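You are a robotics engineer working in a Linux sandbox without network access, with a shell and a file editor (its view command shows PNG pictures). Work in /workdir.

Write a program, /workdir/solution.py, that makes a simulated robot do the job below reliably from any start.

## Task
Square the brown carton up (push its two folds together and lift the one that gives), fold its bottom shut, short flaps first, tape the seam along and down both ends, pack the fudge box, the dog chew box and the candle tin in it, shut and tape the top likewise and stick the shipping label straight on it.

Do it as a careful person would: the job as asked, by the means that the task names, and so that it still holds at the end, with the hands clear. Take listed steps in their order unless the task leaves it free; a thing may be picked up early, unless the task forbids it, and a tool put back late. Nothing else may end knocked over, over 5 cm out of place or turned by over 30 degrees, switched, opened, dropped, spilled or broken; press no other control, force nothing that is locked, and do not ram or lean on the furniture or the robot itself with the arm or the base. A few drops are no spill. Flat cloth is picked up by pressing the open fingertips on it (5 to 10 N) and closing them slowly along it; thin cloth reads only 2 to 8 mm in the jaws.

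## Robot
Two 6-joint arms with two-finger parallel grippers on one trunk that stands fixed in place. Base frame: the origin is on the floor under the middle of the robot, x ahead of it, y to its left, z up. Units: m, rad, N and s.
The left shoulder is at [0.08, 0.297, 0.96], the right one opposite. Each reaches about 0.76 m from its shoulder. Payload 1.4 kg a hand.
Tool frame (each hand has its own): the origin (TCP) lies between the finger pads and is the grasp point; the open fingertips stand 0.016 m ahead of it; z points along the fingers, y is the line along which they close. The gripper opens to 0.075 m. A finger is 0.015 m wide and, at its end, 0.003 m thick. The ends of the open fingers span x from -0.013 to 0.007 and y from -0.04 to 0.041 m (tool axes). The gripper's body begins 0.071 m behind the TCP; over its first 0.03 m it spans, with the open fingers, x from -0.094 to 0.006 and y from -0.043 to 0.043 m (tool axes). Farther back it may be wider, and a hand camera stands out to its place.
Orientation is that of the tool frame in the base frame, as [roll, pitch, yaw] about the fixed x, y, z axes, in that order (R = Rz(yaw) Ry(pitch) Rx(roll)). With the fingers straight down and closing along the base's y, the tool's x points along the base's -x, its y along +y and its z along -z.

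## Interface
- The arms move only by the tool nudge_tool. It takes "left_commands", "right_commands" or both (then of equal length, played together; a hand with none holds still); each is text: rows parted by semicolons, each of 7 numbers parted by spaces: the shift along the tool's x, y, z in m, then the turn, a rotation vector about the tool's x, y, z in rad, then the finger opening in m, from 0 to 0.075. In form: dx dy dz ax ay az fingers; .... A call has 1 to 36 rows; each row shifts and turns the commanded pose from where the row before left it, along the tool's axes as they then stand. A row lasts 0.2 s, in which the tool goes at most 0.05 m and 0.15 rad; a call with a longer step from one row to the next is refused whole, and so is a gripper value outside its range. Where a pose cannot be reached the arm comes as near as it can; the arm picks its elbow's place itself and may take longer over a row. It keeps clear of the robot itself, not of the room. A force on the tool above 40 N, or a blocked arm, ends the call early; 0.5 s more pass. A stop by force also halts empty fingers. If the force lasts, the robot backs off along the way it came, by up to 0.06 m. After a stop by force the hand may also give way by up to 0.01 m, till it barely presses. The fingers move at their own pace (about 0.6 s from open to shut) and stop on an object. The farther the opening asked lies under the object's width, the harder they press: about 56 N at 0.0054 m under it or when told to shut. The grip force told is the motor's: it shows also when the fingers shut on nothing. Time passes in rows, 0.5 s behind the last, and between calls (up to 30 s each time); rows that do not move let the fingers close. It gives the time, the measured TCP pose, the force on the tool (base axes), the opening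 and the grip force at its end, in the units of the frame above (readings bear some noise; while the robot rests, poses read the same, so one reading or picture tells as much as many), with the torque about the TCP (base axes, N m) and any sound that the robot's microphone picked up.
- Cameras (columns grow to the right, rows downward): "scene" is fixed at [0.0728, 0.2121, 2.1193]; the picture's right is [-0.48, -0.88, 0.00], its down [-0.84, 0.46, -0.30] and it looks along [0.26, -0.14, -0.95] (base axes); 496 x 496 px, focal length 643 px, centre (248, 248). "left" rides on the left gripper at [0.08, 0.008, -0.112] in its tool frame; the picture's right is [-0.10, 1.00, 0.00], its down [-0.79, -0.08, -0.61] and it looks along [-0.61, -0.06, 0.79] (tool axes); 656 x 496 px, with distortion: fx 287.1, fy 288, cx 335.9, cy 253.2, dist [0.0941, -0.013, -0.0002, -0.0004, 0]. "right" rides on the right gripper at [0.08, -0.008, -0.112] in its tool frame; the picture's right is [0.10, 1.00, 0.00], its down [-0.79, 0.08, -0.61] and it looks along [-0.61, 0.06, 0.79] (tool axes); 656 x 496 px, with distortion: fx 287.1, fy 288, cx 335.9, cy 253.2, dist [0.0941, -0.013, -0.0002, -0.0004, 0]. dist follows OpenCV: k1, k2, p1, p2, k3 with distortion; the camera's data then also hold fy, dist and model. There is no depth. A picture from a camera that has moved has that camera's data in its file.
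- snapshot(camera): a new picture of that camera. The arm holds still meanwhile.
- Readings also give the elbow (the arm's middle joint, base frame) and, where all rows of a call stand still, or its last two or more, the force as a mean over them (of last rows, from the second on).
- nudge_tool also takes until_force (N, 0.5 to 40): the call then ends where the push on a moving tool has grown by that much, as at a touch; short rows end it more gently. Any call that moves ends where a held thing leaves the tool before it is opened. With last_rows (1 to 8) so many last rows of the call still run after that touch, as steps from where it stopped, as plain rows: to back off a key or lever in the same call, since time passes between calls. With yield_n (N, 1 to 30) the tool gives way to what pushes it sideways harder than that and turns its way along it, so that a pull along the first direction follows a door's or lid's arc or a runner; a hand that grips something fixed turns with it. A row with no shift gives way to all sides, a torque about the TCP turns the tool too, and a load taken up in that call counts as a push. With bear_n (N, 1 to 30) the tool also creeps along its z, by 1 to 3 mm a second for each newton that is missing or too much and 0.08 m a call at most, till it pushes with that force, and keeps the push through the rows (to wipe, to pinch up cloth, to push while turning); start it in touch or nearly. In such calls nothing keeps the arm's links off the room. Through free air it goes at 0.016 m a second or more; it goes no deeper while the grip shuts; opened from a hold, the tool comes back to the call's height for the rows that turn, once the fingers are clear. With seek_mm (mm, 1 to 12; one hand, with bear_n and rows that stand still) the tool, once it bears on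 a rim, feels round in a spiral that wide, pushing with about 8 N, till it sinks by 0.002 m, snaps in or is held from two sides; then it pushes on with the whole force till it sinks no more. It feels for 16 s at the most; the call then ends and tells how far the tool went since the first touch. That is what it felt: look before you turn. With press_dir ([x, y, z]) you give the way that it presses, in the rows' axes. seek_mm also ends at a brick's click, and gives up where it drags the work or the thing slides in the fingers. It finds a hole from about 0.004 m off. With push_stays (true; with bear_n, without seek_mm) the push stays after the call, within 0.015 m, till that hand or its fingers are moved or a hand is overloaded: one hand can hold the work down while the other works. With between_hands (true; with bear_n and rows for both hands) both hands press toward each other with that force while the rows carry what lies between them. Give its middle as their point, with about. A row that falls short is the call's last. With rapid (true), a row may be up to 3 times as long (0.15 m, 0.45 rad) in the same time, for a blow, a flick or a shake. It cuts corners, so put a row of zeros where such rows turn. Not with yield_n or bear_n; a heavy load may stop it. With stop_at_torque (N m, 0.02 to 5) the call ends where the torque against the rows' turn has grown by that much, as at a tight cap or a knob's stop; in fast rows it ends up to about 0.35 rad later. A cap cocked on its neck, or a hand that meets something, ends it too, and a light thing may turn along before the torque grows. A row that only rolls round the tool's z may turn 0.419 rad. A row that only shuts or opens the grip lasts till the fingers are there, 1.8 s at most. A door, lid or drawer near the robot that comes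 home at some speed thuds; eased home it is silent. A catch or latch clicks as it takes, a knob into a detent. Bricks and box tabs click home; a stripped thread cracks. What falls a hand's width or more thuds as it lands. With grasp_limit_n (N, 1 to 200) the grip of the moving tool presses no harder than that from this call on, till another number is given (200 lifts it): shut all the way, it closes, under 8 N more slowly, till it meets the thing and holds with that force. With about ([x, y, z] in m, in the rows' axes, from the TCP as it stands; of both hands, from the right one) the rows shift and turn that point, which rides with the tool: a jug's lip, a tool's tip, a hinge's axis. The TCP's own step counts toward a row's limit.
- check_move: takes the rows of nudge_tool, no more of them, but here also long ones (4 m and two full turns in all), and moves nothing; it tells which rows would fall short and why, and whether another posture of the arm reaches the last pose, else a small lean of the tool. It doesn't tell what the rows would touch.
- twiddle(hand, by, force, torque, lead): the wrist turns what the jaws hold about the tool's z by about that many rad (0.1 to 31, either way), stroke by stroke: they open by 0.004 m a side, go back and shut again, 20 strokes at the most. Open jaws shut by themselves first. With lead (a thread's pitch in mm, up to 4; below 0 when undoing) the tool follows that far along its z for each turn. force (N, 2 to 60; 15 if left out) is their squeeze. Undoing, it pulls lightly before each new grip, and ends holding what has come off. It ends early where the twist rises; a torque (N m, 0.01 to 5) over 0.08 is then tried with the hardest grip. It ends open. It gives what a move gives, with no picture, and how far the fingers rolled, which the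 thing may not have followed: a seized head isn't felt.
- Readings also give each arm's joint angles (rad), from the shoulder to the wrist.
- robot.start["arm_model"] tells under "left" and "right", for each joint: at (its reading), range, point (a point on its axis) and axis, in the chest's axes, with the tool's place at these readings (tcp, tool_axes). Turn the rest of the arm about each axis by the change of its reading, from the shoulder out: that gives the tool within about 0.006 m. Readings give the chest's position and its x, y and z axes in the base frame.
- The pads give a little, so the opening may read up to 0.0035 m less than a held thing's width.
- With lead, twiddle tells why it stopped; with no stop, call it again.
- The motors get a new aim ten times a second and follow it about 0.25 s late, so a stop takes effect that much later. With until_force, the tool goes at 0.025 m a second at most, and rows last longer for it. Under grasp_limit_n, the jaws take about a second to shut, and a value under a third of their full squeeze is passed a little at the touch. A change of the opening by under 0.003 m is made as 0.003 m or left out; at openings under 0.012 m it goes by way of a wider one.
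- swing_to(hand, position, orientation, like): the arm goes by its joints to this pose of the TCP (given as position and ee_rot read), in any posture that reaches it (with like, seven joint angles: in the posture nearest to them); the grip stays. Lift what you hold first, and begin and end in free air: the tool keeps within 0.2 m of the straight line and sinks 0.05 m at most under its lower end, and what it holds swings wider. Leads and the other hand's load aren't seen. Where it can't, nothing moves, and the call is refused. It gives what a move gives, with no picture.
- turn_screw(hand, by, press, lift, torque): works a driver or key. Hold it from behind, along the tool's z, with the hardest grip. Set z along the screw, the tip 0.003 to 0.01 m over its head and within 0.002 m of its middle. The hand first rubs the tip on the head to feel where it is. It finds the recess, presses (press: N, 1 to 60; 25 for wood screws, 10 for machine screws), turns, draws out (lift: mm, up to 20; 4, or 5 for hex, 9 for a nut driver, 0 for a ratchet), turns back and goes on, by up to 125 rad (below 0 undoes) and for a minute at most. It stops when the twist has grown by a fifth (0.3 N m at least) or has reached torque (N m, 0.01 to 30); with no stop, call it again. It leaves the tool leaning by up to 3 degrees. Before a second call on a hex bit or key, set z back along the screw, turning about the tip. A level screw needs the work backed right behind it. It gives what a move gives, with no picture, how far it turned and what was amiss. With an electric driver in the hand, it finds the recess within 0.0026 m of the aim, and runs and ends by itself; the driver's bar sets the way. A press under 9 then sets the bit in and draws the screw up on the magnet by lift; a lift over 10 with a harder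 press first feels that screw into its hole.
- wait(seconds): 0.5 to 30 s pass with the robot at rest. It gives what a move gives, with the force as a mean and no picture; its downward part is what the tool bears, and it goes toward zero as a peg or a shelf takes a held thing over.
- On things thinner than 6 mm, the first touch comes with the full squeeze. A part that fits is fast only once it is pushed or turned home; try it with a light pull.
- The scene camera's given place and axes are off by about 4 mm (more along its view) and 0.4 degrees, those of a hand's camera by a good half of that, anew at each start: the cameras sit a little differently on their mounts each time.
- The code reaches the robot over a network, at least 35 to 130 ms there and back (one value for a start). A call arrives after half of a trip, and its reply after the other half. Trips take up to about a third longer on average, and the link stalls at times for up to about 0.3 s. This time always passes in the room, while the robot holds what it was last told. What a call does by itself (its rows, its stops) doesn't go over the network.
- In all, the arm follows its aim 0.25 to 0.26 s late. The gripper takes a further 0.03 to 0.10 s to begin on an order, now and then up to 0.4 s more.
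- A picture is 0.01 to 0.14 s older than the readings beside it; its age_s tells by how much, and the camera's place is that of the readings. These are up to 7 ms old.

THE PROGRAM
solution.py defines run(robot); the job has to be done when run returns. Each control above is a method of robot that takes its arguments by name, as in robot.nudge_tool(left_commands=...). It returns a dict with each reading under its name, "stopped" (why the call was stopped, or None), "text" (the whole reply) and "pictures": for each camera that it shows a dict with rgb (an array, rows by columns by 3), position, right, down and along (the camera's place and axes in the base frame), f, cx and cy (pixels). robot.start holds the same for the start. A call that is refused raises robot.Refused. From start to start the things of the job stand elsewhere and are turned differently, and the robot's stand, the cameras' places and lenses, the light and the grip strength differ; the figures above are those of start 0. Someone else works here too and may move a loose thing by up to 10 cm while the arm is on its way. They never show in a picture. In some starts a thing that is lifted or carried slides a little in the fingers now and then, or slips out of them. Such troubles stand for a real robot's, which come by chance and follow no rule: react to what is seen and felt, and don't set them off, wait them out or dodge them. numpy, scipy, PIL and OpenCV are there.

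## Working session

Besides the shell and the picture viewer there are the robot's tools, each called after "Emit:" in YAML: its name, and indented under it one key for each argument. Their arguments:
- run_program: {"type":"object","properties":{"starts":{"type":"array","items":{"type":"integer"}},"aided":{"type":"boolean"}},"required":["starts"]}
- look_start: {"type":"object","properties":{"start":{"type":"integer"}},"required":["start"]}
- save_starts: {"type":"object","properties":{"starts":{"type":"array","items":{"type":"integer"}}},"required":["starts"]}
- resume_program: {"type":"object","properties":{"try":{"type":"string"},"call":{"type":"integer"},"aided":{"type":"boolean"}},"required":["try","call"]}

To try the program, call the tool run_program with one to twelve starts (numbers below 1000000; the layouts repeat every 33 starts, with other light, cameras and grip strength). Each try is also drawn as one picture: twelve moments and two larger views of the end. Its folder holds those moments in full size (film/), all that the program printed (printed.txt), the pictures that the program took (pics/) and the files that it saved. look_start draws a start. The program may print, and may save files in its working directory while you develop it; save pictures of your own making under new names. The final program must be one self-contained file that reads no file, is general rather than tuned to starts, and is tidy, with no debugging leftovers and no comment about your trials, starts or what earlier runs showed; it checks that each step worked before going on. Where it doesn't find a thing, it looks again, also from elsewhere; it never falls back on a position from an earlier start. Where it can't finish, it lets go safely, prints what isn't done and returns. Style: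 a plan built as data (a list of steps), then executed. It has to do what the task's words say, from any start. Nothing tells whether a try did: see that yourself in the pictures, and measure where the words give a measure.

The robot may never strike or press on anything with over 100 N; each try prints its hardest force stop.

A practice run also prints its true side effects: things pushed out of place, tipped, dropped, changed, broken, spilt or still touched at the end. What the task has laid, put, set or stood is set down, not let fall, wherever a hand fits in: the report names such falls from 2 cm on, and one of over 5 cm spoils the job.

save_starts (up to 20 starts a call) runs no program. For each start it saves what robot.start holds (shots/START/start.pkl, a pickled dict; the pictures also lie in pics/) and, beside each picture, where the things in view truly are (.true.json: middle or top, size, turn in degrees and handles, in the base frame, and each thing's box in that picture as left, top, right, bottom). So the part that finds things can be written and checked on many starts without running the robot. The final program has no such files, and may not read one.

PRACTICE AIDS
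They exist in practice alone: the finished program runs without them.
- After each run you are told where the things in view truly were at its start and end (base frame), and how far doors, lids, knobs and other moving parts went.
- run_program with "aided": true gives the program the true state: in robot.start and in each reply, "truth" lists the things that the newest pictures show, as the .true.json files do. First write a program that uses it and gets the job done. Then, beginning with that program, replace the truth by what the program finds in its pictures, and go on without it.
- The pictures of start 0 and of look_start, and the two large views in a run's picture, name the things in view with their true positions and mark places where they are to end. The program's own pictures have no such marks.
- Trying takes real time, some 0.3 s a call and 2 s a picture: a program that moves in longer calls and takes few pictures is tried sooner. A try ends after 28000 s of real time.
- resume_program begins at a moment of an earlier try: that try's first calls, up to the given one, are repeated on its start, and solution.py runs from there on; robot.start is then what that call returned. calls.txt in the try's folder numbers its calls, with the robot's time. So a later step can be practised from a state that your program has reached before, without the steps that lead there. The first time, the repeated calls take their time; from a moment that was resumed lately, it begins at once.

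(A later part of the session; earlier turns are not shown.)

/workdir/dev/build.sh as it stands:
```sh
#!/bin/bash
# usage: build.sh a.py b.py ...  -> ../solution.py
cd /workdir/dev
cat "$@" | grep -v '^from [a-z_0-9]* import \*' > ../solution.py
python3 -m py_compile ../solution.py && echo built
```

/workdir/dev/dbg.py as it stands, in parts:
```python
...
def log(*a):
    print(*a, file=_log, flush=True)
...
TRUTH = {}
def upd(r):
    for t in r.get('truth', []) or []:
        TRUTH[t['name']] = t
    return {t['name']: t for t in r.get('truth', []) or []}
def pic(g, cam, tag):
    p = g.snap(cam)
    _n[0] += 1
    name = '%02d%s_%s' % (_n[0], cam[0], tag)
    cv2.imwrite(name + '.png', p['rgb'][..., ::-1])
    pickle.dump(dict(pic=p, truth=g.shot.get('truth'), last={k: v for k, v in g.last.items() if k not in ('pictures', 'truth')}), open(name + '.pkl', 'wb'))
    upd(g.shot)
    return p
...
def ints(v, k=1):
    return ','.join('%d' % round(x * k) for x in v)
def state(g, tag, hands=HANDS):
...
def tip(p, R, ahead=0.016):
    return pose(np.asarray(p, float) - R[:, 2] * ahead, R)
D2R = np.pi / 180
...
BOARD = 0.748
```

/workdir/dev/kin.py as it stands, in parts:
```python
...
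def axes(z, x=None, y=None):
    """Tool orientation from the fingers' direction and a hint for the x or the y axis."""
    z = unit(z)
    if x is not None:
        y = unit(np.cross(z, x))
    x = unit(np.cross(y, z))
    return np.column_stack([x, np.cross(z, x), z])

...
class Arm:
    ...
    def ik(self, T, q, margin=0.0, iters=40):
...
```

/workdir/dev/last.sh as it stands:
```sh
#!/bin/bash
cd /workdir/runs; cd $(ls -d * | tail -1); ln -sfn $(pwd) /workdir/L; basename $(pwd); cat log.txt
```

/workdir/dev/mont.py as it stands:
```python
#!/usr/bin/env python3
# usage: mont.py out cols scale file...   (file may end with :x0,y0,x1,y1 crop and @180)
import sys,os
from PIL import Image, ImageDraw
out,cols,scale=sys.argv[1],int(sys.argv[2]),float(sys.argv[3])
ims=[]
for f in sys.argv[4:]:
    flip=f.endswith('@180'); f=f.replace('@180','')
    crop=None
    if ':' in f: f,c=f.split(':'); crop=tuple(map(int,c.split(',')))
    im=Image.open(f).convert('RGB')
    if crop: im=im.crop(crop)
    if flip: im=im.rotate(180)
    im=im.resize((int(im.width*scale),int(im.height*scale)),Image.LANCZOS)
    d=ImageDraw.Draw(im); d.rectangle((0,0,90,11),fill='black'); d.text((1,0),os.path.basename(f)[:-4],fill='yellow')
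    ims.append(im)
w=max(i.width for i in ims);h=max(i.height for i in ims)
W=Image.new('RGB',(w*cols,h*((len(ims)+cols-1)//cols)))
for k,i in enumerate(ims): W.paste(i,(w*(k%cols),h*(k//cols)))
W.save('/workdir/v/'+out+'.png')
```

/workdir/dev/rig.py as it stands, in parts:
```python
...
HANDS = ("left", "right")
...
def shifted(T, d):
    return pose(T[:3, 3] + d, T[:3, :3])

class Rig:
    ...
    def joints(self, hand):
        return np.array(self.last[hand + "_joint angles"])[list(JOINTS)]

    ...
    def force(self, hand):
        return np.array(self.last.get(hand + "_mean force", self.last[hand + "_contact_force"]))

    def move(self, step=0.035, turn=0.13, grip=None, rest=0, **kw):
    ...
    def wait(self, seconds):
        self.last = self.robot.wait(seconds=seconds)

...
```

View /workdir/v/a.png

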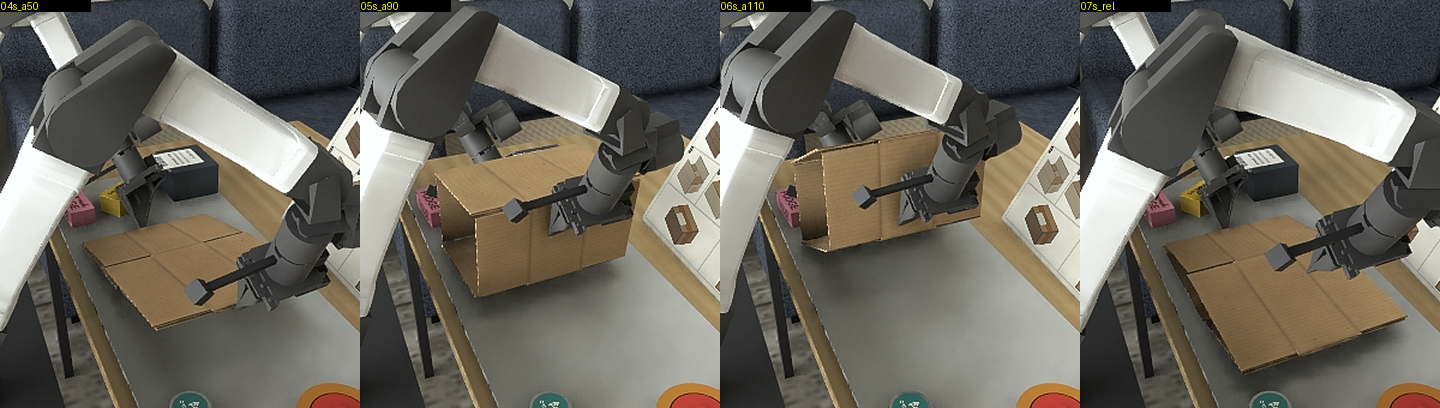

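```bash
cd /workdir/dev
cat > e2.py <<'EOF'
from dbg import *
def run(robot):
    g=Rig(robot); upd(robot.start)
    c=np.array(TRUTH['brown carton']['centre']); yaw=TRUTH['brown carton']['yaw']*D2R
    u=np.array([np.cos(yaw),np.sin(yaw),0]); up=np.array([0,0,1.]); c[2]=BOARD
    fw=np.cross(up,u)
    c=c-fw*0.005
    def RLf(th): return axes(u*np.sin(th*D2R)-up*np.cos(th*D2R)+fw*0.35,x=[-1,0,0])
    def RRf(th): return axes(-u*np.sin(th*D2R)-up*np.cos(th*D2R),x=[-1,0,0])
    RL=RLf(38); RR=RRf(40); w=0.03
    low=lambda R: R[:,1]*np.sign(R[2,1])*(w/2+0.002)
    pl=c-u*0.13; pr=c+u*0.302
    g.move(left=tip(pl+up*0.15,RL),right=tip(pr+up*0.15+low(RR),RR),grip=dict(left=0,right=w))
    g.move(left=tip(pl-up*0.002,RL),right=tip(pr+up*0.002+low(RR),RR),step=0.02); state(g,'low')
    L=g.cmd['left']; Rr=g.cmd['right']
    g.move(left=shifted(L,u*0.025),right=shifted(Rr,-u*0.035),step=0.005); state(g,'in')
    pic(g,'right','in')
    F=c-u*0.12
    def at(a,D,th): return tip(F+D*(u*np.cos(a*D2R)+up*np.sin(a*D2R))+up*0.008,RRf(th))
    g.move(right=[at(4,0.372,40),at(15,0.372,48),at(25,0.372,55),at(33,0.372,55)],step=0.015); state(g,'raised'); pic(g,'scene','raised')
    for D in (0.35,0.33,0.31,0.29,0.27):
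        g.move(right=at(33 if D>0.3 else 36,D,55),step=0.01); state(g,'D%.2f'%D,['right'])
    pic(g,'scene','sq')
    g.wait(3); state(g,'wait',[])
    for D in (0.29,0.31,0.33,0.35,0.37,0.39):
        th=np.arccos(np.clip(((D+0.01)**2-0.24**2-0.17**2)/(2*0.24*0.17),-1,1)); a=np.degrees(np.arctan2(0.17*np.sin(th),0.24+0.17*np.cos(th)))
        g.move(right=at(a,D,55),step=0.01); state(g,'back%.2f'%D,['right'])
    for D,a in ((0.33,30),(0.29,36),(0.26,40),(0.24,44),(0.22,48)):
        g.move(right=at(a,D,52),step=0.01); state(g,'D%.2f'%D)
    pic(g,'scene','over')
    for D in (0.26,0.29,0.31,0.33,0.35,0.37,0.39):
        th=np.arccos(np.clip(((D+0.01)**2-0.24**2-0.17**2)/(2*0.24*0.17),-1,1)); a=np.degrees(np.arctan2(0.17*np.sin(th),0.24+0.17*np.cos(th)))
        g.move(right=at(a,D,55),step=0.01); state(g,'back%.2f'%D,['right'])
    g.move(right=shifted(g.cmd['right'],u*0.06+up*0.03),step=0.02); pic(g,'scene','rel'); state(g,'rel',[])
EOF
./build.sh kin.py rig.py dbg.py e2.py
```

```text
built
```

Emit:
run_program:
  starts: [11]
  aided: true

```text
start 11: the program ran to its end; ended at 50 s after 34 calls; force stops 1, the hardest at 53 N; side effects: none; picture: runs/008_start11/film.png
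truly, at the start (base frame, m): brown carton middle [0.425, -0.005, 0.75], turned -90.0 degrees; fudge box middle [0.31, 0.24, 0.766], turned -86.0 degrees; brown carton inside top [0.38, -0.005, 0.836], turned -90.0 degrees; dog chew box middle [0.418, 0.236, 0.768], turned -146.0 degrees; candle tin middle [0.315, -0.355, 0.768], turned -90.0 degrees; shipping label middle [0.545, 0.26, 0.823], turned -90.0 degrees; brown carton left bottom flap middle [0.335, 0.03, 0.757], turned to 0.0 degrees (shut 90.0, open 0.0); brown carton back bottom flap middle [0.331, -0.175, 0.76], turned to 0.0 degrees (shut 90.0, open 0.0); brown carton front bottom flap middle [0.331, -0.005, 0.75], turned to 0.0 degrees (shut 90.0, open 0.0); brown carton left wall middle [0.425, 0.03, 0.757], turned to 2.0 degrees (shut 90.0, open 0.0); label feeder middle [0.571, 0.26, 0.785], turned -90.0 degrees; brown carton right bottom flap middle [0.335, -0.21, 0.753], turned to -0.0 degrees (shut 90.0, open 0.0); brown carton back wall middle [0.425, -0.175, 0.76], turned to 178.0 degrees (shut 90.0, open 0.0); brown carton left top flap middle [0.515, 0.03, 0.757], turned to 0.0 degrees (shut 90.0, open 0.0); grey packing board middle [0.45, -0.09, 0.744], turned -90.0 degrees; brown carton right wall middle [0.425, -0.21, 0.753], turned to 2.0 degrees (shut 90.0, open 0.0)
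truly, at the end (base frame, m): brown carton middle [0.432, -0.004, 0.75], turned -91.0 degrees; fudge box middle [0.313, 0.255, 0.766], turned -86.0 degrees; brown carton inside top [0.387, -0.004, 0.836], turned -91.0 degrees; dog chew box middle [0.421, 0.251, 0.768], turned -146.0 degrees; candle tin middle [0.317, -0.34, 0.768], turned -90.0 degrees; shipping label middle [0.548, 0.275, 0.823], turned -90.0 degrees; brown carton left wall middle [0.432, 0.031, 0.757], turned to 2.0 degrees (shut 90.0, open 0.0); brown carton left top flap middle [0.522, 0.03, 0.757], turned to 0.1 degrees (shut 90.0, open 0.0); brown carton left bottom flap middle [0.343, 0.032, 0.757], turned to -0.0 degrees (shut 90.0, open 0.0); red tape gun middle [0.441, -0.451, 0.777], turned 10.0 degrees; brown carton right wall middle [0.43, -0.21, 0.753], turned to 2.0 degrees (shut 90.0, open 0.0); brown carton front top flap middle [0.526, -0.005, 0.75], turned to 0.2 degrees (shut 90.0, open 0.0); brown carton front bottom flap middle [0.338, -0.003, 0.75], turned to 0.4 degrees (shut 90.0, open 0.0); brown carton right bottom flap middle [0.34, -0.208, 0.753], turned to -0.0 degrees (shut 90.0, open 0.0); brown carton back wall middle [0.43, -0.174, 0.76], turned to 178.0 degrees (shut 90.0, open 0.0); brown carton right top flap middle [0.52, -0.21, 0.753], turned to 0.0 degrees (shut 90.0, open 0.0)
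truly, parts that move: brown carton left bottom flap turns from 90 (shut) to 0 (open) degrees: 0 at the start, -0.2 to 0 on the way, -0 at the end; brown carton back bottom flap turns from 90 (shut) to 0 (open) degrees: 0 at the start, 0 to 0 on the way, 0 at the end; brown carton front bottom flap turns from 90 (shut) to 0 (open) degrees: 0 at the start, 0 to 0.4 on the way, 0.4 at the end; brown carton left wall turns from 90 (shut) to 0 (open) degrees: 2 at the start, 2 to 13.8 on the way, 2 at the end; brown carton right bottom flap turns from 90 (shut) to 0 (open) degrees: -0 at the start, -0 to -0 on the way, -0 at the end; brown carton back wall turns from 90 (shut) to 0 (open) degrees: 178 at the start, 166.2 to 178 on the way, 178 at the end; brown carton left top flap turns from 90 (shut) to 0 (open) degrees: 0 at the start, 0 to 0.1 on the way, 0.1 at the end; brown carton right wall turns from 90 (shut) to 0 (open) degrees: 2 at the start, 2 to 13.8 on the way, 2 at the end
```

```bash
/workdir/dev/last.sh
```

```text
008_start11
low t4 C[425,-5,750 y-90 t0] G[439,-466,777 y10 t0] L[545,260,823 y-90 t0] Fu[310,240,766 y-86 t0] Do[418,236,768 y-146 t0] Ti[315,-355,768 y-90 t0] bb=0 lb=0 rb=0 bt=0 lt=0 rt=0 W=2 |l 419,133,766 e4,-1,8 r-1,-1,0 F-3,2,6 w0.0 |r 421,-305,774 e1,-1,1 r0,0,0 F0,0,0 w30.5
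in t6 C[425,-7,752 y-90 t1] ft=0 |l 425,123,766 e10,14,8 r0,-1,2 F-3,8,9 w0.0 |r 423,-283,772 e3,-13,-1 r-1,-1,-1 F-1,-4,2 w30.5
raised t10 C[424,3,811 y-90 t31] |l 425,117,766 e11,8,8 r0,-2,1 F-2,4,5 w0.0 |r 420,-213,963 e1,-3,-5 r-1,0,0 F-1,1,-1 w31.0
D0.35 t12 C[425,3,811 y-89 t31] |r 421,-195,952 e1,-4,-4 r-1,0,0 F2,-2,0 w31.0
D0.33 t12 |r 421,-179,942 e1,-5,-3 r-1,0,0 F2,-2,0 w31.0
D0.31 t14 C[425,3,812 y-89 t32] |r 424,-176,945 e5,-18,11 r-1,-1,-3 F-4,-7,4 w31.0
D0.29 t15 C[427,6,815 y-88 t33] |r 432,-168,953 e13,-35,17 r-2,-2,-4 F-3,-18,11 w31.0
D0.27 t16 C[431,9,812 y-87 t32] W=4 |r 444,-166,948 e24,-49,25 r-2,-4,-6 F2,-24,14 w31.2
wait t20 C[431,10,812 y-87 t32]
back0.29 t21 C[429,9,811 y-88 t31] |r 436,-168,945 e16,-31,15 r-3,-3,-4 F-3,-14,9 w31.0
back0.31 t22 C[427,5,804 y-90 t27] W=8 |r 424,-179,929 e4,-16,2 r-2,-1,-2 F-2,-7,4 w31.0
back0.33 t23 C[426,3,801 y-90 t25] W=5 |r 418,-192,914 e-2,-2,-5 r-2,0,0 F-2,0,0 w31.0
back0.35 t24 C[426,-4,795 y-90 t22] |r 419,-218,902 e-1,1,-3 r-1,0,0 F-2,2,0 w31.0
back0.37 t26 C[425,-11,786 y-90 t18] |r 419,-249,880 e-1,1,-2 r0,0,0 F-3,1,-1 w31.0
back0.39 t27 C[425,-16,770 y-90 t10] |r 418,-280,838 e-2,1,0 r0,0,0 F-1,1,0 w31.0
D0.33 t31 C[426,-3,806 y-89 t28] |l 426,115,766 e11,5,9 r0,-2,1 F-1,4,5 w0.0 |r 420,-190,928 e0,-7,-3 r0,0,-1 F0,-3,0 w31.0
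D0.29 t33 C[429,4,814 y-88 t32] |l 427,117,766 e12,8,8 r0,-2,1 F-4,5,8 w0.0 |r 434,-170,952 e14,-38,15 r-3,-3,-4 F1,-17,11 w31.2
D0.26 t34 C[434,8,808 y-87 t29] W=14 |l 429,124,766 e14,15,8 r0,-2,2 F-3,10,10 w0.0 |r 447,-159,950 e27,-62,17 r-7,-6,-7 F1,-26,16 w31.5
D0.24 t35 STOP(in row 3 (right hand): the force on the tool passed ) C[435,19,814 y-87 t33] W=7 |l 432,132,767 e17,22,9 r1,-2,3 F1,4,3 w0.0 |r 448,-156,957 e0,0,0 r0,0,0 F-1,-2,1 w30.2
D0.22 t38 C[446,47,810 y-86 t30] L[548,275,823 y-90 t0] Fu[313,255,766 y-86 t0] Do[421,251,768 y-146 t0] Ti[317,-340,768 y-90 t0] W=13 |l 438,159,766 e24,50,9 r5,-2,6 F-4,14,11 w0.0 |r 465,-117,956 e45,-72,27 r-7,-7,-10 F0,-32,18 w31.0
back0.26 t40 C[442,43,800 y-88 t25] W=14 |r 449,-137,928 e29,-35,1 r-6,-5,-6 F0,-14,8 w30.5
back0.29 t41 C[436,44,805 y-92 t28] W=6 |r 422,-141,929 e3,-4,0 r-1,0,-1 F-2,-4,3 w30.2
back0.31 t42 C[435,30,802 y-91 t26] |r 422,-160,921 e2,3,-5 r0,0,0 F-2,0,0 w30.0
back0.33 t44 C[432,15,799 y-91 t24] |r 420,-182,912 e0,7,-7 r0,1,0 F-2,1,0 w30.0
back0.35 t45 C[431,10,792 y-91 t20] |r 418,-212,898 e-2,6,-7 r1,1,0 F-3,2,0 w30.0
back0.37 t46 C[431,3,783 y-91 t16] |r 419,-239,877 e-1,10,-5 r1,1,0 F-2,2,-1 w30.0
back0.39 t48 C[432,-1,767 y-91 t8] |r 418,-271,831 e-2,10,-6 r1,1,0 F-2,0,1 w30.0
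rel t50 C[432,-4,750 y-91 t0] G[441,-451,777 y10 t0] fb=0 W=2
```

```bash
cd /workdir/dev
python3 - <<'EOF'
s=open('e2.py').read()
s=s.replace("RR=RRf(40); w=0.03","RR=RRf(15); w=0.0").replace("pr=c+u*0.302","pr=c+u*0.31").replace("pr+up*0.002+low(RR)","pr-up*0.002").replace("shifted(Rr,-u*0.035)","shifted(Rr,-u*0.04)")
s=s.replace("+up*0.008,RRf(th))","-up*0.002,RRf(15-a*0.4))")
s=s.replace("[at(4,0.372,40),at(15,0.372,48),at(25,0.372,55),at(33,0.372,55)]","[at(4,0.39,40),at(15,0.39,48),at(25,0.39,55),at(30,0.39,55)]")
s=s.replace("(0.35,0.33,0.31,0.29,0.27)","(0.37,0.35,0.33,0.31,0.29,0.28)").replace("at(33 if D>0.3 else 36,D,55)","at(30 if D>0.33 else 33 if D>0.3 else 35,D,55)")
s=s.replace("(0.29,0.31,0.33,0.35,0.37,0.39)","(0.31,0.34,0.37)").replace("(0.26,0.29,0.31,0.33,0.35,0.37,0.39)","(0.26,0.29,0.32,0.35,0.37,0.39)")
open('e2.py','w').write(s)
EOF
./build.sh kin.py rig.py dbg.py e2.py
```

```text
built
```

Emit:
run_program:
  starts: [11]
  aided: true

```text
start 11: the program ran to its end; ended at 43 s after 31 calls; force stops 0; side effects: parcel board is still touched; picture: runs/009_start11/film.png
truly, at the start (base frame, m): brown carton middle [0.425, -0.005, 0.75], turned -90.0 degrees; fudge box middle [0.31, 0.24, 0.766], turned -86.0 degrees; brown carton inside top [0.38, -0.005, 0.836], turned -90.0 degrees; dog chew box middle [0.418, 0.236, 0.768], turned -146.0 degrees; candle tin middle [0.315, -0.355, 0.768], turned -90.0 degrees; shipping label middle [0.545, 0.26, 0.823], turned -90.0 degrees; brown carton left bottom flap middle [0.335, 0.03, 0.757], turned to 0.0 degrees (shut 90.0, open 0.0); brown carton back bottom flap middle [0.331, -0.175, 0.76], turned to 0.0 degrees (shut 90.0, open 0.0); brown carton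 front bottom flap middle [0.331, -0.005, 0.75], turned to 0.0 degrees (shut 90.0, open 0.0); brown carton left wall middle [0.425, 0.03, 0.757], turned to 2.0 degrees (shut 90.0, open 0.0); label feeder middle [0.571, 0.26, 0.785], turned -90.0 degrees; brown carton right bottom flap middle [0.335, -0.21, 0.753], turned to -0.0 degrees (shut 90.0, open 0.0); brown carton back wall middle [0.425, -0.175, 0.76], turned to 178.0 degrees (shut 90.0, open 0.0); brown carton left top flap middle [0.515, 0.03, 0.757], turned to 0.0 degrees (shut 90.0, open 0.0); grey packing board middle [0.45, -0.09, 0.744], turned -90.0 degrees; brown carton right wall middle [0.425, -0.21, 0.753], turned to 2.0 degrees (shut 90.0, open 0.0)
truly, at the end (base frame, m): brown carton middle [0.426, -0.023, 0.75], turned -90.0 degrees; fudge box middle [0.31, 0.24, 0.766], turned -86.0 degrees; brown carton inside top [0.381, -0.023, 0.836], turned -90.0 degrees; dog chew box middle [0.418, 0.236, 0.768], turned -146.0 degrees; candle tin middle [0.315, -0.355, 0.768], turned -90.0 degrees; shipping label middle [0.545, 0.26, 0.823], turned -90.0 degrees; brown carton left wall middle [0.426, 0.018, 0.785], turned to 21.7 degrees (shut 90.0, open 0.0); brown carton left top flap middle [0.516, 0.019, 0.785], turned to 0.0 degrees (shut 90.0, open 0.0); brown carton left bottom flap middle [0.336, 0.018, 0.785], turned to -0.0 degrees (shut 90.0, open 0.0); red tape gun middle [0.439, -0.466, 0.777], turned 10.0 degrees; brown carton right wall middle [0.427, -0.223, 0.781], turned to 21.7 degrees (shut 90.0, open 0.0); brown carton front top flap middle [0.52, -0.023, 0.75], turned to 0.5 degrees (shut 90.0, open 0.0); brown carton front bottom flap middle [0.332, -0.024, 0.75], turned to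 0.1 degrees (shut 90.0, open 0.0); brown carton right bottom flap middle [0.337, -0.223, 0.781], turned to -0.0 degrees (shut 90.0, open 0.0); brown carton back wall middle [0.427, -0.181, 0.816], turned to 158.3 degrees (shut 90.0, open 0.0); brown carton right top flap middle [0.517, -0.223, 0.781], turned to -0.0 degrees (shut 90.0, open 0.0)
truly, parts that move: brown carton left bottom flap turns from 90 (shut) to 0 (open) degrees: 0 at the start, 0 to 0 on the way, -0 at the end; brown carton back bottom flap turns from 90 (shut) to 0 (open) degrees: 0 at the start, 0 to 0 on the way, 0 at the end; brown carton front bottom flap turns from 90 (shut) to 0 (open) degrees: 0 at the start, 0 to 0.1 on the way, 0.1 at the end; brown carton left wall turns from 90 (shut) to 0 (open) degrees: 2 at the start, 2 to 117.4 on the way, 21.7 at the end; brown carton right bottom flap turns from 90 (shut) to 0 (open) degrees: -0 at the start, -0 to -0 on the way, -0 at the end; brown carton back wall turns from 90 (shut) to 0 (open) degrees: 178 at the start, 62.6 to 178 on the way, 158.3 at the end; brown carton left top flap turns from 90 (shut) to 0 (open) degrees: 0 at the start, 0 to 0 on the way, 0 at the end; brown carton right wall turns from 90 (shut) to 0 (open) degrees: 2 at the start, 2 to 117.4 on the way, 21.7 at the end
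```

```bash
/workdir/dev/last.sh
```

```text
009_start11
low t5 C[425,-5,750 y-90 t0] G[439,-466,777 y10 t0] L[545,260,823 y-90 t0] Fu[310,240,766 y-86 t0] Do[418,236,768 y-146 t0] Ti[315,-355,768 y-90 t0] fb=0 lb=0 rb=0 ft=0 lt=0 rt=0 W=2 |l 419,133,766 e4,-2,8 r-1,-1,0 F-2,3,7 w0.0 |r 422,-320,764 e2,-1,2 r-1,0,0 F0,0,2 w0.0
in t7 C[425,-6,750 y-90 t0] bb=0 bt=0 |l 423,124,766 e8,15,8 r0,-1,2 F-4,11,10 w0.0 |r 424,-298,763 e4,-18,2 r-3,-1,-1 F0,-5,5 w0.0
raised t11 C[423,8,807 y-91 t29] |l 423,124,766 e8,15,8 r0,-1,2 F-4,9,8 w0.0 |r 419,-244,960 e-1,-20,3 r-4,0,0 F-6,-6,-1 w0.0
D0.37 t12 C[423,8,806 y-91 t28] |r 419,-243,958 e-1,-37,11 r-6,-1,0 F-1,-8,3 w0.0
D0.35 t13 C[423,8,805 y-91 t28] |r 419,-243,954 e-1,-54,17 r-10,-1,0 F-1,-12,5 w0.0
D0.33 t14 C[421,9,808 y-91 t29] |r 414,-236,963 e-6,-73,21 r-14,0,0 F1,-15,8 w0.0
D0.31 t15 C[421,9,807 y-91 t29] |r 414,-236,959 e-6,-90,28 r-17,0,0 F-5,-19,7 w0.0
D0.29 t16 C[420,-7,751 y-92 t0] W=83 |r 413,-149,934 e-7,-26,5 r-7,0,2 F-1,0,1 w0.0
D0.28 t17 C[421,-9,751 y-92 t0] W=93 |r 417,-126,929 e-3,-11,6 r-2,0,0 F-6,-4,1 w0.0
wait t20 C[422,-12,751 y-92 t0] W=94
back0.31 t22 C[422,-13,750 y-91 t0] W=86 |r 419,-152,921 e-1,-2,-2 r-1,0,0 F5,1,1 w0.0
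back0.34 t23 W=72 |r 419,-195,910 e-1,-2,0 r-1,0,0 F3,0,1 w0.0
back0.37 t25 C[423,-14,750 y-91 t0] W=55 |r 421,-239,881 e1,-1,3 r-1,0,0 F-1,-1,2 w0.0
D0.33 t27 C[423,-14,758 y-91 t4] W=74 |l 425,118,767 e10,8,9 r0,-2,1 F-2,3,4 w0.0 |r 420,-177,927 e0,-5,0 r-1,0,0 F-3,-2,-1 w0.0
D0.29 t29 C[422,-15,760 y-91 t4] W=92 |l 425,117,767 e10,8,9 r0,-2,1 F-2,4,6 w0.0 |r 419,-126,934 e-1,-6,1 r-1,0,0 F-2,-3,0 w0.0
D0.26 t30 C[423,-26,763 y-91 t4] W=104 |l 425,117,767 e10,8,9 r0,-2,1 F-2,5,5 w0.0 |r 420,-102,931 e0,-18,2 r-3,0,0 F-3,-4,-1 w0.0
D0.24 t32 C[425,-39,758 y-89 t1] W=117 |l 425,117,767 e10,8,9 r0,-2,1 F-2,3,4 w0.0 |r 420,-78,930 e0,-21,1 r-4,0,0 F-4,-6,-2 w0.0
D0.22 t32 C[426,-34,750 y-89 t0] W=111 |l 424,116,766 e10,7,9 r0,-2,1 F-3,3,5 w0.0 |r 419,-62,931 e-1,-31,5 r0,0,0 F5,2,2 w0.0
back0.26 t34 W=98 |r 421,-106,940 e1,-18,16 r3,-2,0 F0,1,7 w0.0
back0.29 t36 W=83 |r 420,-147,940 e0,-23,13 r2,-2,0 F3,0,6 w0.0
back0.32 t37 W=66 |r 421,-194,927 e1,-30,6 r0,-1,0 F3,-2,5 w0.0
back0.35 t38 C[426,-23,750 y-90 t0] W=47 |r 419,-231,898 e-1,-24,-5 r1,0,0 F2,1,0 w0.0
back0.37 t40 W=39 |r 422,-260,877 e2,-21,-2 r1,-1,0 F-2,1,0 w0.0
back0.39 t42 C[426,-23,751 y-90 t1] W=22 |r 422,-291,833 e2,-20,-1 r1,-1,0 F-1,1,2 w0.0
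rel t43 C[426,-23,750 y-90 t0]
```

```bash
cd /workdir/dev
cat >> dbg.py <<'EOF'

import glob
UP = np.array([0, 0, 1.])
class Proxy:
    def __init__(self, robot):
        self.r = robot; self.Refused = robot.Refused; self.start = dict(robot.start); self.n = 0
    def __getattr__(self, name):
        f = getattr(self.r, name)
        def call(**kw):
            self.n += 1
            return f(**kw)
        return call
def key(r):
    return (round(r['clock'], 1), tuple(r['left_position']), tuple(r['right_position']))
CK = {}
def ckpt(g, name, **v):
    CK[name] = dict(clock=g.last['clock'], pos=np.r_[g.last['left_position'], g.last['right_position']], cmd=dict(g.cmd), grip=dict(g.grip), v=v, n=g.robot.n, truth=dict(TRUTH))
    pickle.dump(CK, open('ck.pkl', 'wb'))
    log('CKPT', name, 'call', g.robot.n)
def begin(robot, run=None, name=None):
    robot = Proxy(robot)
    if 'arm_model' not in robot.start or run:
        s0 = pickle.load(open('/workdir/shots/0/start.pkl', 'rb'))
        robot.start['arm_model'] = s0['arm_model']; robot.start['chest position'] = s0['chest position']
    g = Rig(robot)
    v = {}
    if run:
        c = pickle.load(open(glob.glob('/workdir/runs/%s*/ck.pkl' % run)[0], 'rb'))[name]
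        g.cmd, g.grip, v, robot.n = c['cmd'], c['grip'], c['v'], c['n']
        TRUTH.update(c['truth'])
        log('resumed', g.last['clock'], c['clock'], ints(np.r_[g.last['left_position'], g.last['right_position']] - c['pos'], 1000))
    upd(robot.start)
    return g, v
EOF
cat > e2.py <<'EOF'
from dbg import *
def run(robot):
    print(os.getcwd(), os.path.exists('/workdir/shots/0/start.pkl'))
    g,_=begin(robot)
    c=np.array(TRUTH['brown carton']['centre']); yaw=TRUTH['brown carton']['yaw']*D2R
    u=np.array([np.cos(yaw),np.sin(yaw),0]); up=UP; c[2]=BOARD
    fw=np.cross(up,u)
    def RLf(th): return axes(u*np.sin(th*D2R)-up*np.cos(th*D2R)+fw*0.35,x=[-1,0,0])
    def RRf(th): return axes(-u*np.sin(th*D2R)-up*np.cos(th*D2R),x=[-1,0,0])
    RL=RLf(38); RR=RRf(15)
    pl=c-u*0.13-fw*0.005; pr=c+u*0.31
    g.move(left=tip(pl+up*0.15,RL),right=tip(pr+up*0.15,RR),grip=dict(left=0,right=0))
    g.move(left=tip(pl-up*0.002,RL),right=tip(pr-up*0.002,RR),step=0.02)
    L=g.cmd['left']; Rr=g.cmd['right']
    g.move(left=shifted(L,u*0.025),right=shifted(Rr,-u*0.04),step=0.008); state(g,'in',[])
    F=c-u*0.12
    def at(a,D): return tip(F+D*(u*np.cos(a*D2R)+up*np.sin(a*D2R))-up*0.002,RRf(15-a*0.4))
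    g.move(right=[at(4,0.39),at(15,0.39),at(25,0.39),at(30,0.39),at(30,0.35),at(33,0.31),at(35,0.28)],step=0.015); state(g,'sq')
    ckpt(g,'sq',c=c,u=u)
    def back(Ds):
      for D in Ds:
        th=np.arccos(np.clip(((D+0.01)**2-0.24**2-0.17**2)/(2*0.24*0.17),-1,1)); a=np.degrees(np.arctan2(0.17*np.sin(th),0.24+0.17*np.cos(th)))
        g.move(right=at(a,D),step=0.01); state(g,'back%.2f'%D,[])
    for i in range(3): g.wait(30); state(g,'wait',['right'])
    back((0.31,0.34,0.37,0.39,0.399))
    g.move(right=shifted(g.cmd['right'],u*0.04),step=0.02); state(g,'rel',[])
    g.wait(10); state(g,'wait',[])
EOF
./build.sh kin.py rig.py dbg.py e2.py
```

```text
built
```

Emit:
run_program:
  starts: [11]
  aided: true

```text
start 11: the program ran to its end; ended at 123 s after 14 calls; force stops 0; side effects: parcel board is still touched; parcel is still touched; picture: runs/010_start11/film.png
truly, at the start (base frame, m): brown carton middle [0.425, -0.005, 0.75], turned -90.0 degrees; fudge box middle [0.31, 0.24, 0.766], turned -86.0 degrees; brown carton inside top [0.38, -0.005, 0.836], turned -90.0 degrees; dog chew box middle [0.418, 0.236, 0.768], turned -146.0 degrees; candle tin middle [0.315, -0.355, 0.768], turned -90.0 degrees; shipping label middle [0.545, 0.26, 0.823], turned -90.0 degrees; brown carton left bottom flap middle [0.335, 0.03, 0.757], turned to 0.0 degrees (shut 90.0, open 0.0); brown carton back bottom flap middle [0.331, -0.175, 0.76], turned to 0.0 degrees (shut 90.0, open 0.0); brown carton front bottom flap middle [0.331, -0.005, 0.75], turned to 0.0 degrees (shut 90.0, open 0.0); brown carton left wall middle [0.425, 0.03, 0.757], turned to 2.0 degrees (shut 90.0, open 0.0); label feeder middle [0.571, 0.26, 0.785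], turned -90.0 degrees; brown carton right bottom flap middle [0.335, -0.21, 0.753], turned to -0.0 degrees (shut 90.0, open 0.0); brown carton back wall middle [0.425, -0.175, 0.76], turned to 178.0 degrees (shut 90.0, open 0.0); brown carton left top flap middle [0.515, 0.03, 0.757], turned to 0.0 degrees (shut 90.0, open 0.0); grey packing board middle [0.45, -0.09, 0.744], turned -90.0 degrees; brown carton right wall middle [0.425, -0.21, 0.753], turned to 2.0 degrees (shut 90.0, open 0.0)
truly, at the end (base frame, m): brown carton middle [0.422, -0.016, 0.75], turned -89.0 degrees; fudge box middle [0.31, 0.24, 0.766], turned -86.0 degrees; brown carton inside top [0.378, -0.017, 0.836], turned -89.0 degrees; dog chew box middle [0.418, 0.235, 0.768], turned -146.0 degrees; candle tin middle [0.315, -0.355, 0.768], turned -90.0 degrees; shipping label middle [0.545, 0.259, 0.823], turned -90.0 degrees; brown carton left wall middle [0.422, 0.023, 0.779], turned to 17.6 degrees (shut 90.0, open 0.0); brown carton right wall middle [0.424, -0.218, 0.776], turned to 17.6 degrees (shut 90.0, open 0.0); brown carton left top flap middle [0.512, 0.024, 0.779], turned to 0.0 degrees (shut 90.0, open 0.0); brown carton left bottom flap middle [0.332, 0.022, 0.779], turned to 0.0 degrees (shut 90.0, open 0.0); red tape gun middle [0.439, -0.467, 0.777], turned 10.0 degrees; brown carton right bottom flap middle [0.334, -0.219, 0.776], turned to -0.0 degrees (shut 90.0, open 0.0); brown carton back wall middle [0.424, -0.178, 0.805], turned to 162.4 degrees (shut 90.0, open 0.0); brown carton front top flap middle [0.516, -0.015, 0.75], turned to 0.4 degrees (shut 90.0, open 0.0); brown carton front bottom flap middle [0.328, -0.017, 0.75], turned to 0.7 degrees (shut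 90.0, open 0.0); brown carton back bottom flap middle [0.33, -0.179, 0.805], turned to 0.0 degrees (shut 90.0, open 0.0)
truly, parts that move: brown carton left bottom flap turns from 90 (shut) to 0 (open) degrees: 0 at the start, 0 to 0 on the way, 0 at the end; brown carton back bottom flap turns from 90 (shut) to 0 (open) degrees: 0 at the start, 0 to 0 on the way, 0 at the end; brown carton front bottom flap turns from 90 (shut) to 0 (open) degrees: 0 at the start, 0 to 0.7 on the way, 0.7 at the end; brown carton left wall turns from 90 (shut) to 0 (open) degrees: 2 at the start, 2 to 97.5 on the way, 17.6 at the end; brown carton right bottom flap turns from 90 (shut) to 0 (open) degrees: -0 at the start, -0 to -0 on the way, -0 at the end; brown carton back wall turns from 90 (shut) to 0 (open) degrees: 178 at the start, 82.5 to 178 on the way, 162.4 at the end; brown carton left top flap turns from 90 (shut) to 0 (open) degrees: 0 at the start, 0 to 0 on the way, 0 at the end; brown carton right wall turns from 90 (shut) to 0 (open) degrees: 2 at the start, 2 to 97.5 on the way, 17.6 at the end
/workdir/runs/010_start11 True
```

```bash
/workdir/dev/last.sh; tail -3 /workdir/L/calls.txt
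```

```text
010_start11
in t6 C[425,-5,750 y-90 t0] L[545,260,823 y-90 t0] Fu[310,240,766 y-86 t0] Do[418,236,768 y-146 t0] Ti[315,-355,768 y-90 t0] bb=0 lb=0 rb=0 bt=0 ft=0 lt=0 rt=0 W=2
sq t12 C[419,-7,751 y-92 t0] W=93 |l 424,124,766 e9,15,9 r0,0,2 F-4,10,11 w0.0 |r 418,-128,922 e-7,-14,0 r-4,1,1 F-3,-2,0 w0.0
CKPT sq call 4
wait t42 C[424,-14,751 y-91 t1] W=97 |r 422,-120,922 e-3,-6,0 r-2,0,0 F-1,-1,0 w0.0
wait t73 C[424,-15,751 y-91 t1] |r 422,-121,922 e-3,-6,0 r-2,0,0 F0,-1,0 w0.0
wait t103 C[425,-16,751 y-91 t1] W=98 |r 423,-121,922 e-2,-6,0 r-2,0,0 F0,-1,0 w0.0
back0.31 t105 C[425,-16,750 y-91 t0] W=88
back0.34 t106 W=73
back0.37 t108 W=56
back0.39 t110 C[424,-15,750 y-90 t0] W=37
back0.40 t112 C[422,-15,750 y-89 t0] W=18
rel t113 C[422,-16,750 y-89 t0] G[439,-466,777 y10 t0] fb=1
wait t123 G[439,-467,777 y10 t0] L[545,259,823 y-90 t0] Do[418,235,768 y-146 t0]
12 111.8 s nudge_tool
13 112.8 s nudge_tool
14 123.3 s wait
```

```bash
cd /workdir/dev
cat >> dbg.py <<'EOF'
_move = Rig.move
def _checked(self, **kw):
    for h in HANDS:
        if h in kw:
            q = self.joints(h); worst = 0
            for T in (kw[h] if isinstance(kw[h], list) else [kw[h]]):
                q, e = self.arm[h].ik(T, q)
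                if e > max(worst, 0.002): worst, qq, TT = e, q, T
            if worst: log('  !unreach', h, ints(TT[:3, 3], 1000), '%.3f' % worst, np.round(qq, 2))
    return _move(self, **kw)
Rig.move = _checked
EOF
cat > e3.py <<'EOF'
from dbg import *
def run(robot):
    g,v=begin(robot,'010','sq'); u=v['u']; up=UP; fw=np.cross(up,u); c=v['c']
    def RRf(th): return axes(-u*np.sin(th*D2R)-up*np.cos(th*D2R),x=[-1,0,0])
    F=c-u*0.12
    def at(a,D): return tip(F+D*(u*np.cos(a*D2R)+up*np.sin(a*D2R))-up*0.002,RRf(15-a*0.4))
    g.move(right=[at(31,0.31),at(25,0.34),at(19,0.37),at(10,0.39),at(6,0.42)],step=0.015); state(g,'rel',[])
    c=np.array(TRUTH['brown carton']['centre']); c[2]=BOARD
    W=TRUTH['brown carton right wall']['now']
    R=RRf(20); w=0.03
    def hook(a,push=0.0,dz=0.0):
        f=c+u*0.12+0.17*(u*np.cos(a*D2R)+up*np.sin(a*D2R))+up*0.006
        return tip(f-u*(0.017+push)+up*(dz-0.005),R)
    g.move(right=[shifted(g.cmd['right'],up*0.05),hook(W,-0.015,0.03),hook(W,-0.015,0)],grip=dict(right=w))
    g.move(right=[hook(a,0.012,-0.002) for a in np.linspace(W,86,8)],step=0.015); state(g,'hooked',['right'])
    g.move(right=hook(88,0.008,-0.03),step=0.01); state(g,'pressed',['right'])
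    g.move(left=shifted(g.cmd['left'],-u*0.03+up*0.08)); state(g,'left off',['right'])
    ckpt(g,'held',c=c,u=u)
    c=np.array(TRUTH['brown carton']['centre']); c[2]=BOARD
    hinge=c-u*0.118-fw*0.047+up*0.09
    def push(a,r=0.06,az=55):
        d=-fw*np.cos(a*D2R)+u*np.sin(a*D2R); n=-u*np.cos(a*D2R)-fw*np.sin(a*D2R)
        return tip(hinge+d*r+n*0.004,axes(fw*np.cos(az*D2R)+u*np.sin(az*D2R)-up*0.4,x=[0,0,-1]))
    g.move(left=[shifted(push(-25),up*0.03),push(-20)]); state(g,'pre',['left'])
    for top in (45,95,125):
        az=lambda a: 55-a*0.2
        g.move(left=[push(a,az=az(a)) for a in np.linspace(-10,top,8)],step=0.015); state(g,'push%d'%top)
        pic(g,'scene','p%d'%top)
        g.move(left=[push(a,az=az(a)) for a in np.linspace(top,-15,8)],step=0.015); state(g,'back',[])
    pic(g,'left','back')
    g.move(right=shifted(g.cmd['right'],up*0.06+u*0.03),step=0.01); state(g,'right off',[])
    pic(g,'scene','end')
EOF
./build.sh kin.py rig.py dbg.py e3.py
```

```text
built
```

Emit:
resume_program:
  try: "010_start11"
  call: 4
  aided: true

```text
start 11: the program ran to its end; ended at 47 s after 18 calls; force stops 0; side effects: none; picture: runs/011_start11/film.png
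truly, at the start (base frame, m): brown carton middle [0.425, -0.005, 0.75], turned -90.0 degrees; fudge box middle [0.31, 0.24, 0.766], turned -86.0 degrees; brown carton inside top [0.38, -0.005, 0.836], turned -90.0 degrees; dog chew box middle [0.418, 0.236, 0.768], turned -146.0 degrees; candle tin middle [0.315, -0.355, 0.768], turned -90.0 degrees; shipping label middle [0.545, 0.26, 0.823], turned -90.0 degrees; brown carton left bottom flap middle [0.335, 0.03, 0.757], turned to 0.0 degrees (shut 90.0, open 0.0); brown carton back bottom flap middle [0.331, -0.175, 0.76], turned to 0.0 degrees (shut 90.0, open 0.0); brown carton front bottom flap middle [0.331, -0.005, 0.75], turned to 0.0 degrees (shut 90.0, open 0.0); brown carton left wall middle [0.425, 0.03, 0.757], turned to 2.0 degrees (shut 90.0, open 0.0); label feeder middle [0.571, 0.26, 0.785], turned -90.0 degrees; brown carton right bottom flap middle [0.335, -0.21, 0.753], turned to -0.0 degrees (shut 90.0, open 0.0); brown carton back wall middle [0.425, -0.175, 0.76], turned to 178.0 degrees (shut 90.0, open 0.0); brown carton left top flap middle [0.515, 0.03, 0.757], turned to 0.0 degrees (shut 90.0, open 0.0); grey packing board middle [0.45, -0.09, 0.744], turned -90.0 degrees; brown carton right wall middle [0.425, -0.21, 0.753], turned to 2.0 degrees (shut 90.0, open 0.0)
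truly, at the end (base frame, m): brown carton middle [0.407, -0.005, 0.75], turned -77.0 degrees; fudge box middle [0.31, 0.24, 0.766], turned -86.0 degrees; dog chew box middle [0.418, 0.236, 0.768], turned -146.0 degrees; candle tin middle [0.315, -0.355, 0.768], turned -90.0 degrees; shipping label middle [0.545, 0.26, 0.823], turned -90.0 degrees; brown carton back wall middle [0.43, -0.107, 0.888], turned to 127.8 degrees (shut 90.0, open 0.0); brown carton left bottom flap middle [0.304, 0.042, 0.819], turned to 1.3 degrees (shut 90.0, open 0.0); brown carton left wall middle [0.392, 0.062, 0.82], turned to 52.2 degrees (shut 90.0, open 0.0); brown carton back bottom flap middle [0.338, -0.127, 0.888], turned to -0.2 degrees (shut 90.0, open 0.0); brown carton back top flap middle [0.521, -0.086, 0.888], turned to 0.0 degrees (shut 90.0, open 0.0); brown carton right wall middle [0.445, -0.175, 0.818], turned to 52.2 degrees (shut 90.0, open 0.0); brown carton right bottom flap middle [0.357, -0.194, 0.818], turned to -0.0 degrees (shut 90.0, open 0.0); brown carton left top flap middle [0.479, 0.082, 0.82], turned to 0.0 degrees (shut 90.0, open 0.0); brown carton right top flap middle [0.533, -0.155, 0.818], turned to -0.0 degrees (shut 90.0, open 0.0); brown carton front bottom flap middle [0.315, -0.026, 0.751], turned to 1.1 degrees (shut 90.0, open 0.0); grey packing board middle [0.45, -0.09, 0.744], turned -90.0 degrees
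truly, parts that move: brown carton left bottom flap turns from 90 (shut) to 0 (open) degrees: 0 at the start, 0 to 8.3 on the way, 1.3 at the end; brown carton back bottom flap turns from 90 (shut) to 0 (open) degrees: 0 at the start, -0.2 to 2.2 on the way, -0.2 at the end; brown carton front bottom flap turns from 90 (shut) to 0 (open) degrees: 0 at the start, 0 to 1.3 on the way, 1.1 at the end; brown carton left wall turns from 90 (shut) to 0 (open) degrees: 2 at the start, 2 to 114.2 on the way, 52.2 at the end; brown carton right bottom flap turns from 90 (shut) to 0 (open) degrees: -0 at the start, -0 to -0 on the way, -0 at the end; brown carton back wall turns from 90 (shut) to 0 (open) degrees: 178 at the start, 65.8 to 178 on the way, 127.8 at the end; brown carton left top flap turns from 90 (shut) to 0 (open) degrees: 0 at the start, 0 to 0 on the way, 0 at the end; brown carton right wall turns from 90 (shut) to 0 (open) degrees: 2 at the start, 2 to 114.2 on the way, 52.2 at the end
```

```bash
/workdir/dev/last.sh
```

```text
011_start11
resumed 11.6 11.6 0,0,0,0,0,0
rel t16 C[423,-13,750 y-90 t0] G[439,-466,777 y10 t0] L[545,260,823 y-90 t0] Fu[310,240,766 y-86 t0] Do[418,236,768 y-146 t0] Ti[315,-355,768 y-90 t0] fb=1 lb=0 rb=0 ft=0 lt=0 rt=0 W=26
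hooked t21 C[423,-15,751 y-90 t1] bb=0 bt=0 W=90 |r 424,-130,936 e1,-9,4 r-2,-1,-1 F-5,-4,1 w30.2
pressed t22 C[423,-16,751 y-90 t1] W=99 |r 424,-108,930 e1,11,26 r4,-1,-1 F2,0,8 w30.7
left off t24 C[421,-16,750 y-89 t0] W=98 |r 424,-108,930 e1,11,26 r4,-1,-1 F0,0,8 w30.5
CKPT held call 9
pre t26 |l 314,141,844 e4,2,0 r0,0,0 F0,0,2 w0.0
push45 t28 C[429,-23,750 y-84 t0] bb=2 lb=8 W=92 |l 313,97,829 e-5,24,-15 r3,2,3 F-8,15,6 w0.0 |r 438,-130,933 e15,-10,29 r1,-4,-2 F1,-8,14 w30.0
back t31 C[428,-24,750 y-83 t0] bb=1 lb=1 W=98
push95 t34 C[452,-35,750 y-77 t0] bb=2 lb=7 W=90 |l 348,78,819 e-15,27,-25 r5,4,2 F-10,12,3 w0.0 |r 468,-144,935 e45,-24,31 r-2,-12,-3 F4,-10,11 w30.2
back t38 C[436,-35,752 y-71 t2] bb=0 lb=1 W=104
push125 t41 C[479,-61,750 y-78 t0] lb=8 W=100 |l 387,77,836 e-6,19,-8 r2,1,3 F-9,9,2 w0.0 |r 481,-144,933 e58,-24,29 r-2,-14,-4 F4,-8,9 w31.0
back t45 C[434,-66,750 y-70 t0] lb=1 W=114
right off t47 C[407,-5,750 y-77 t0] W=53
```

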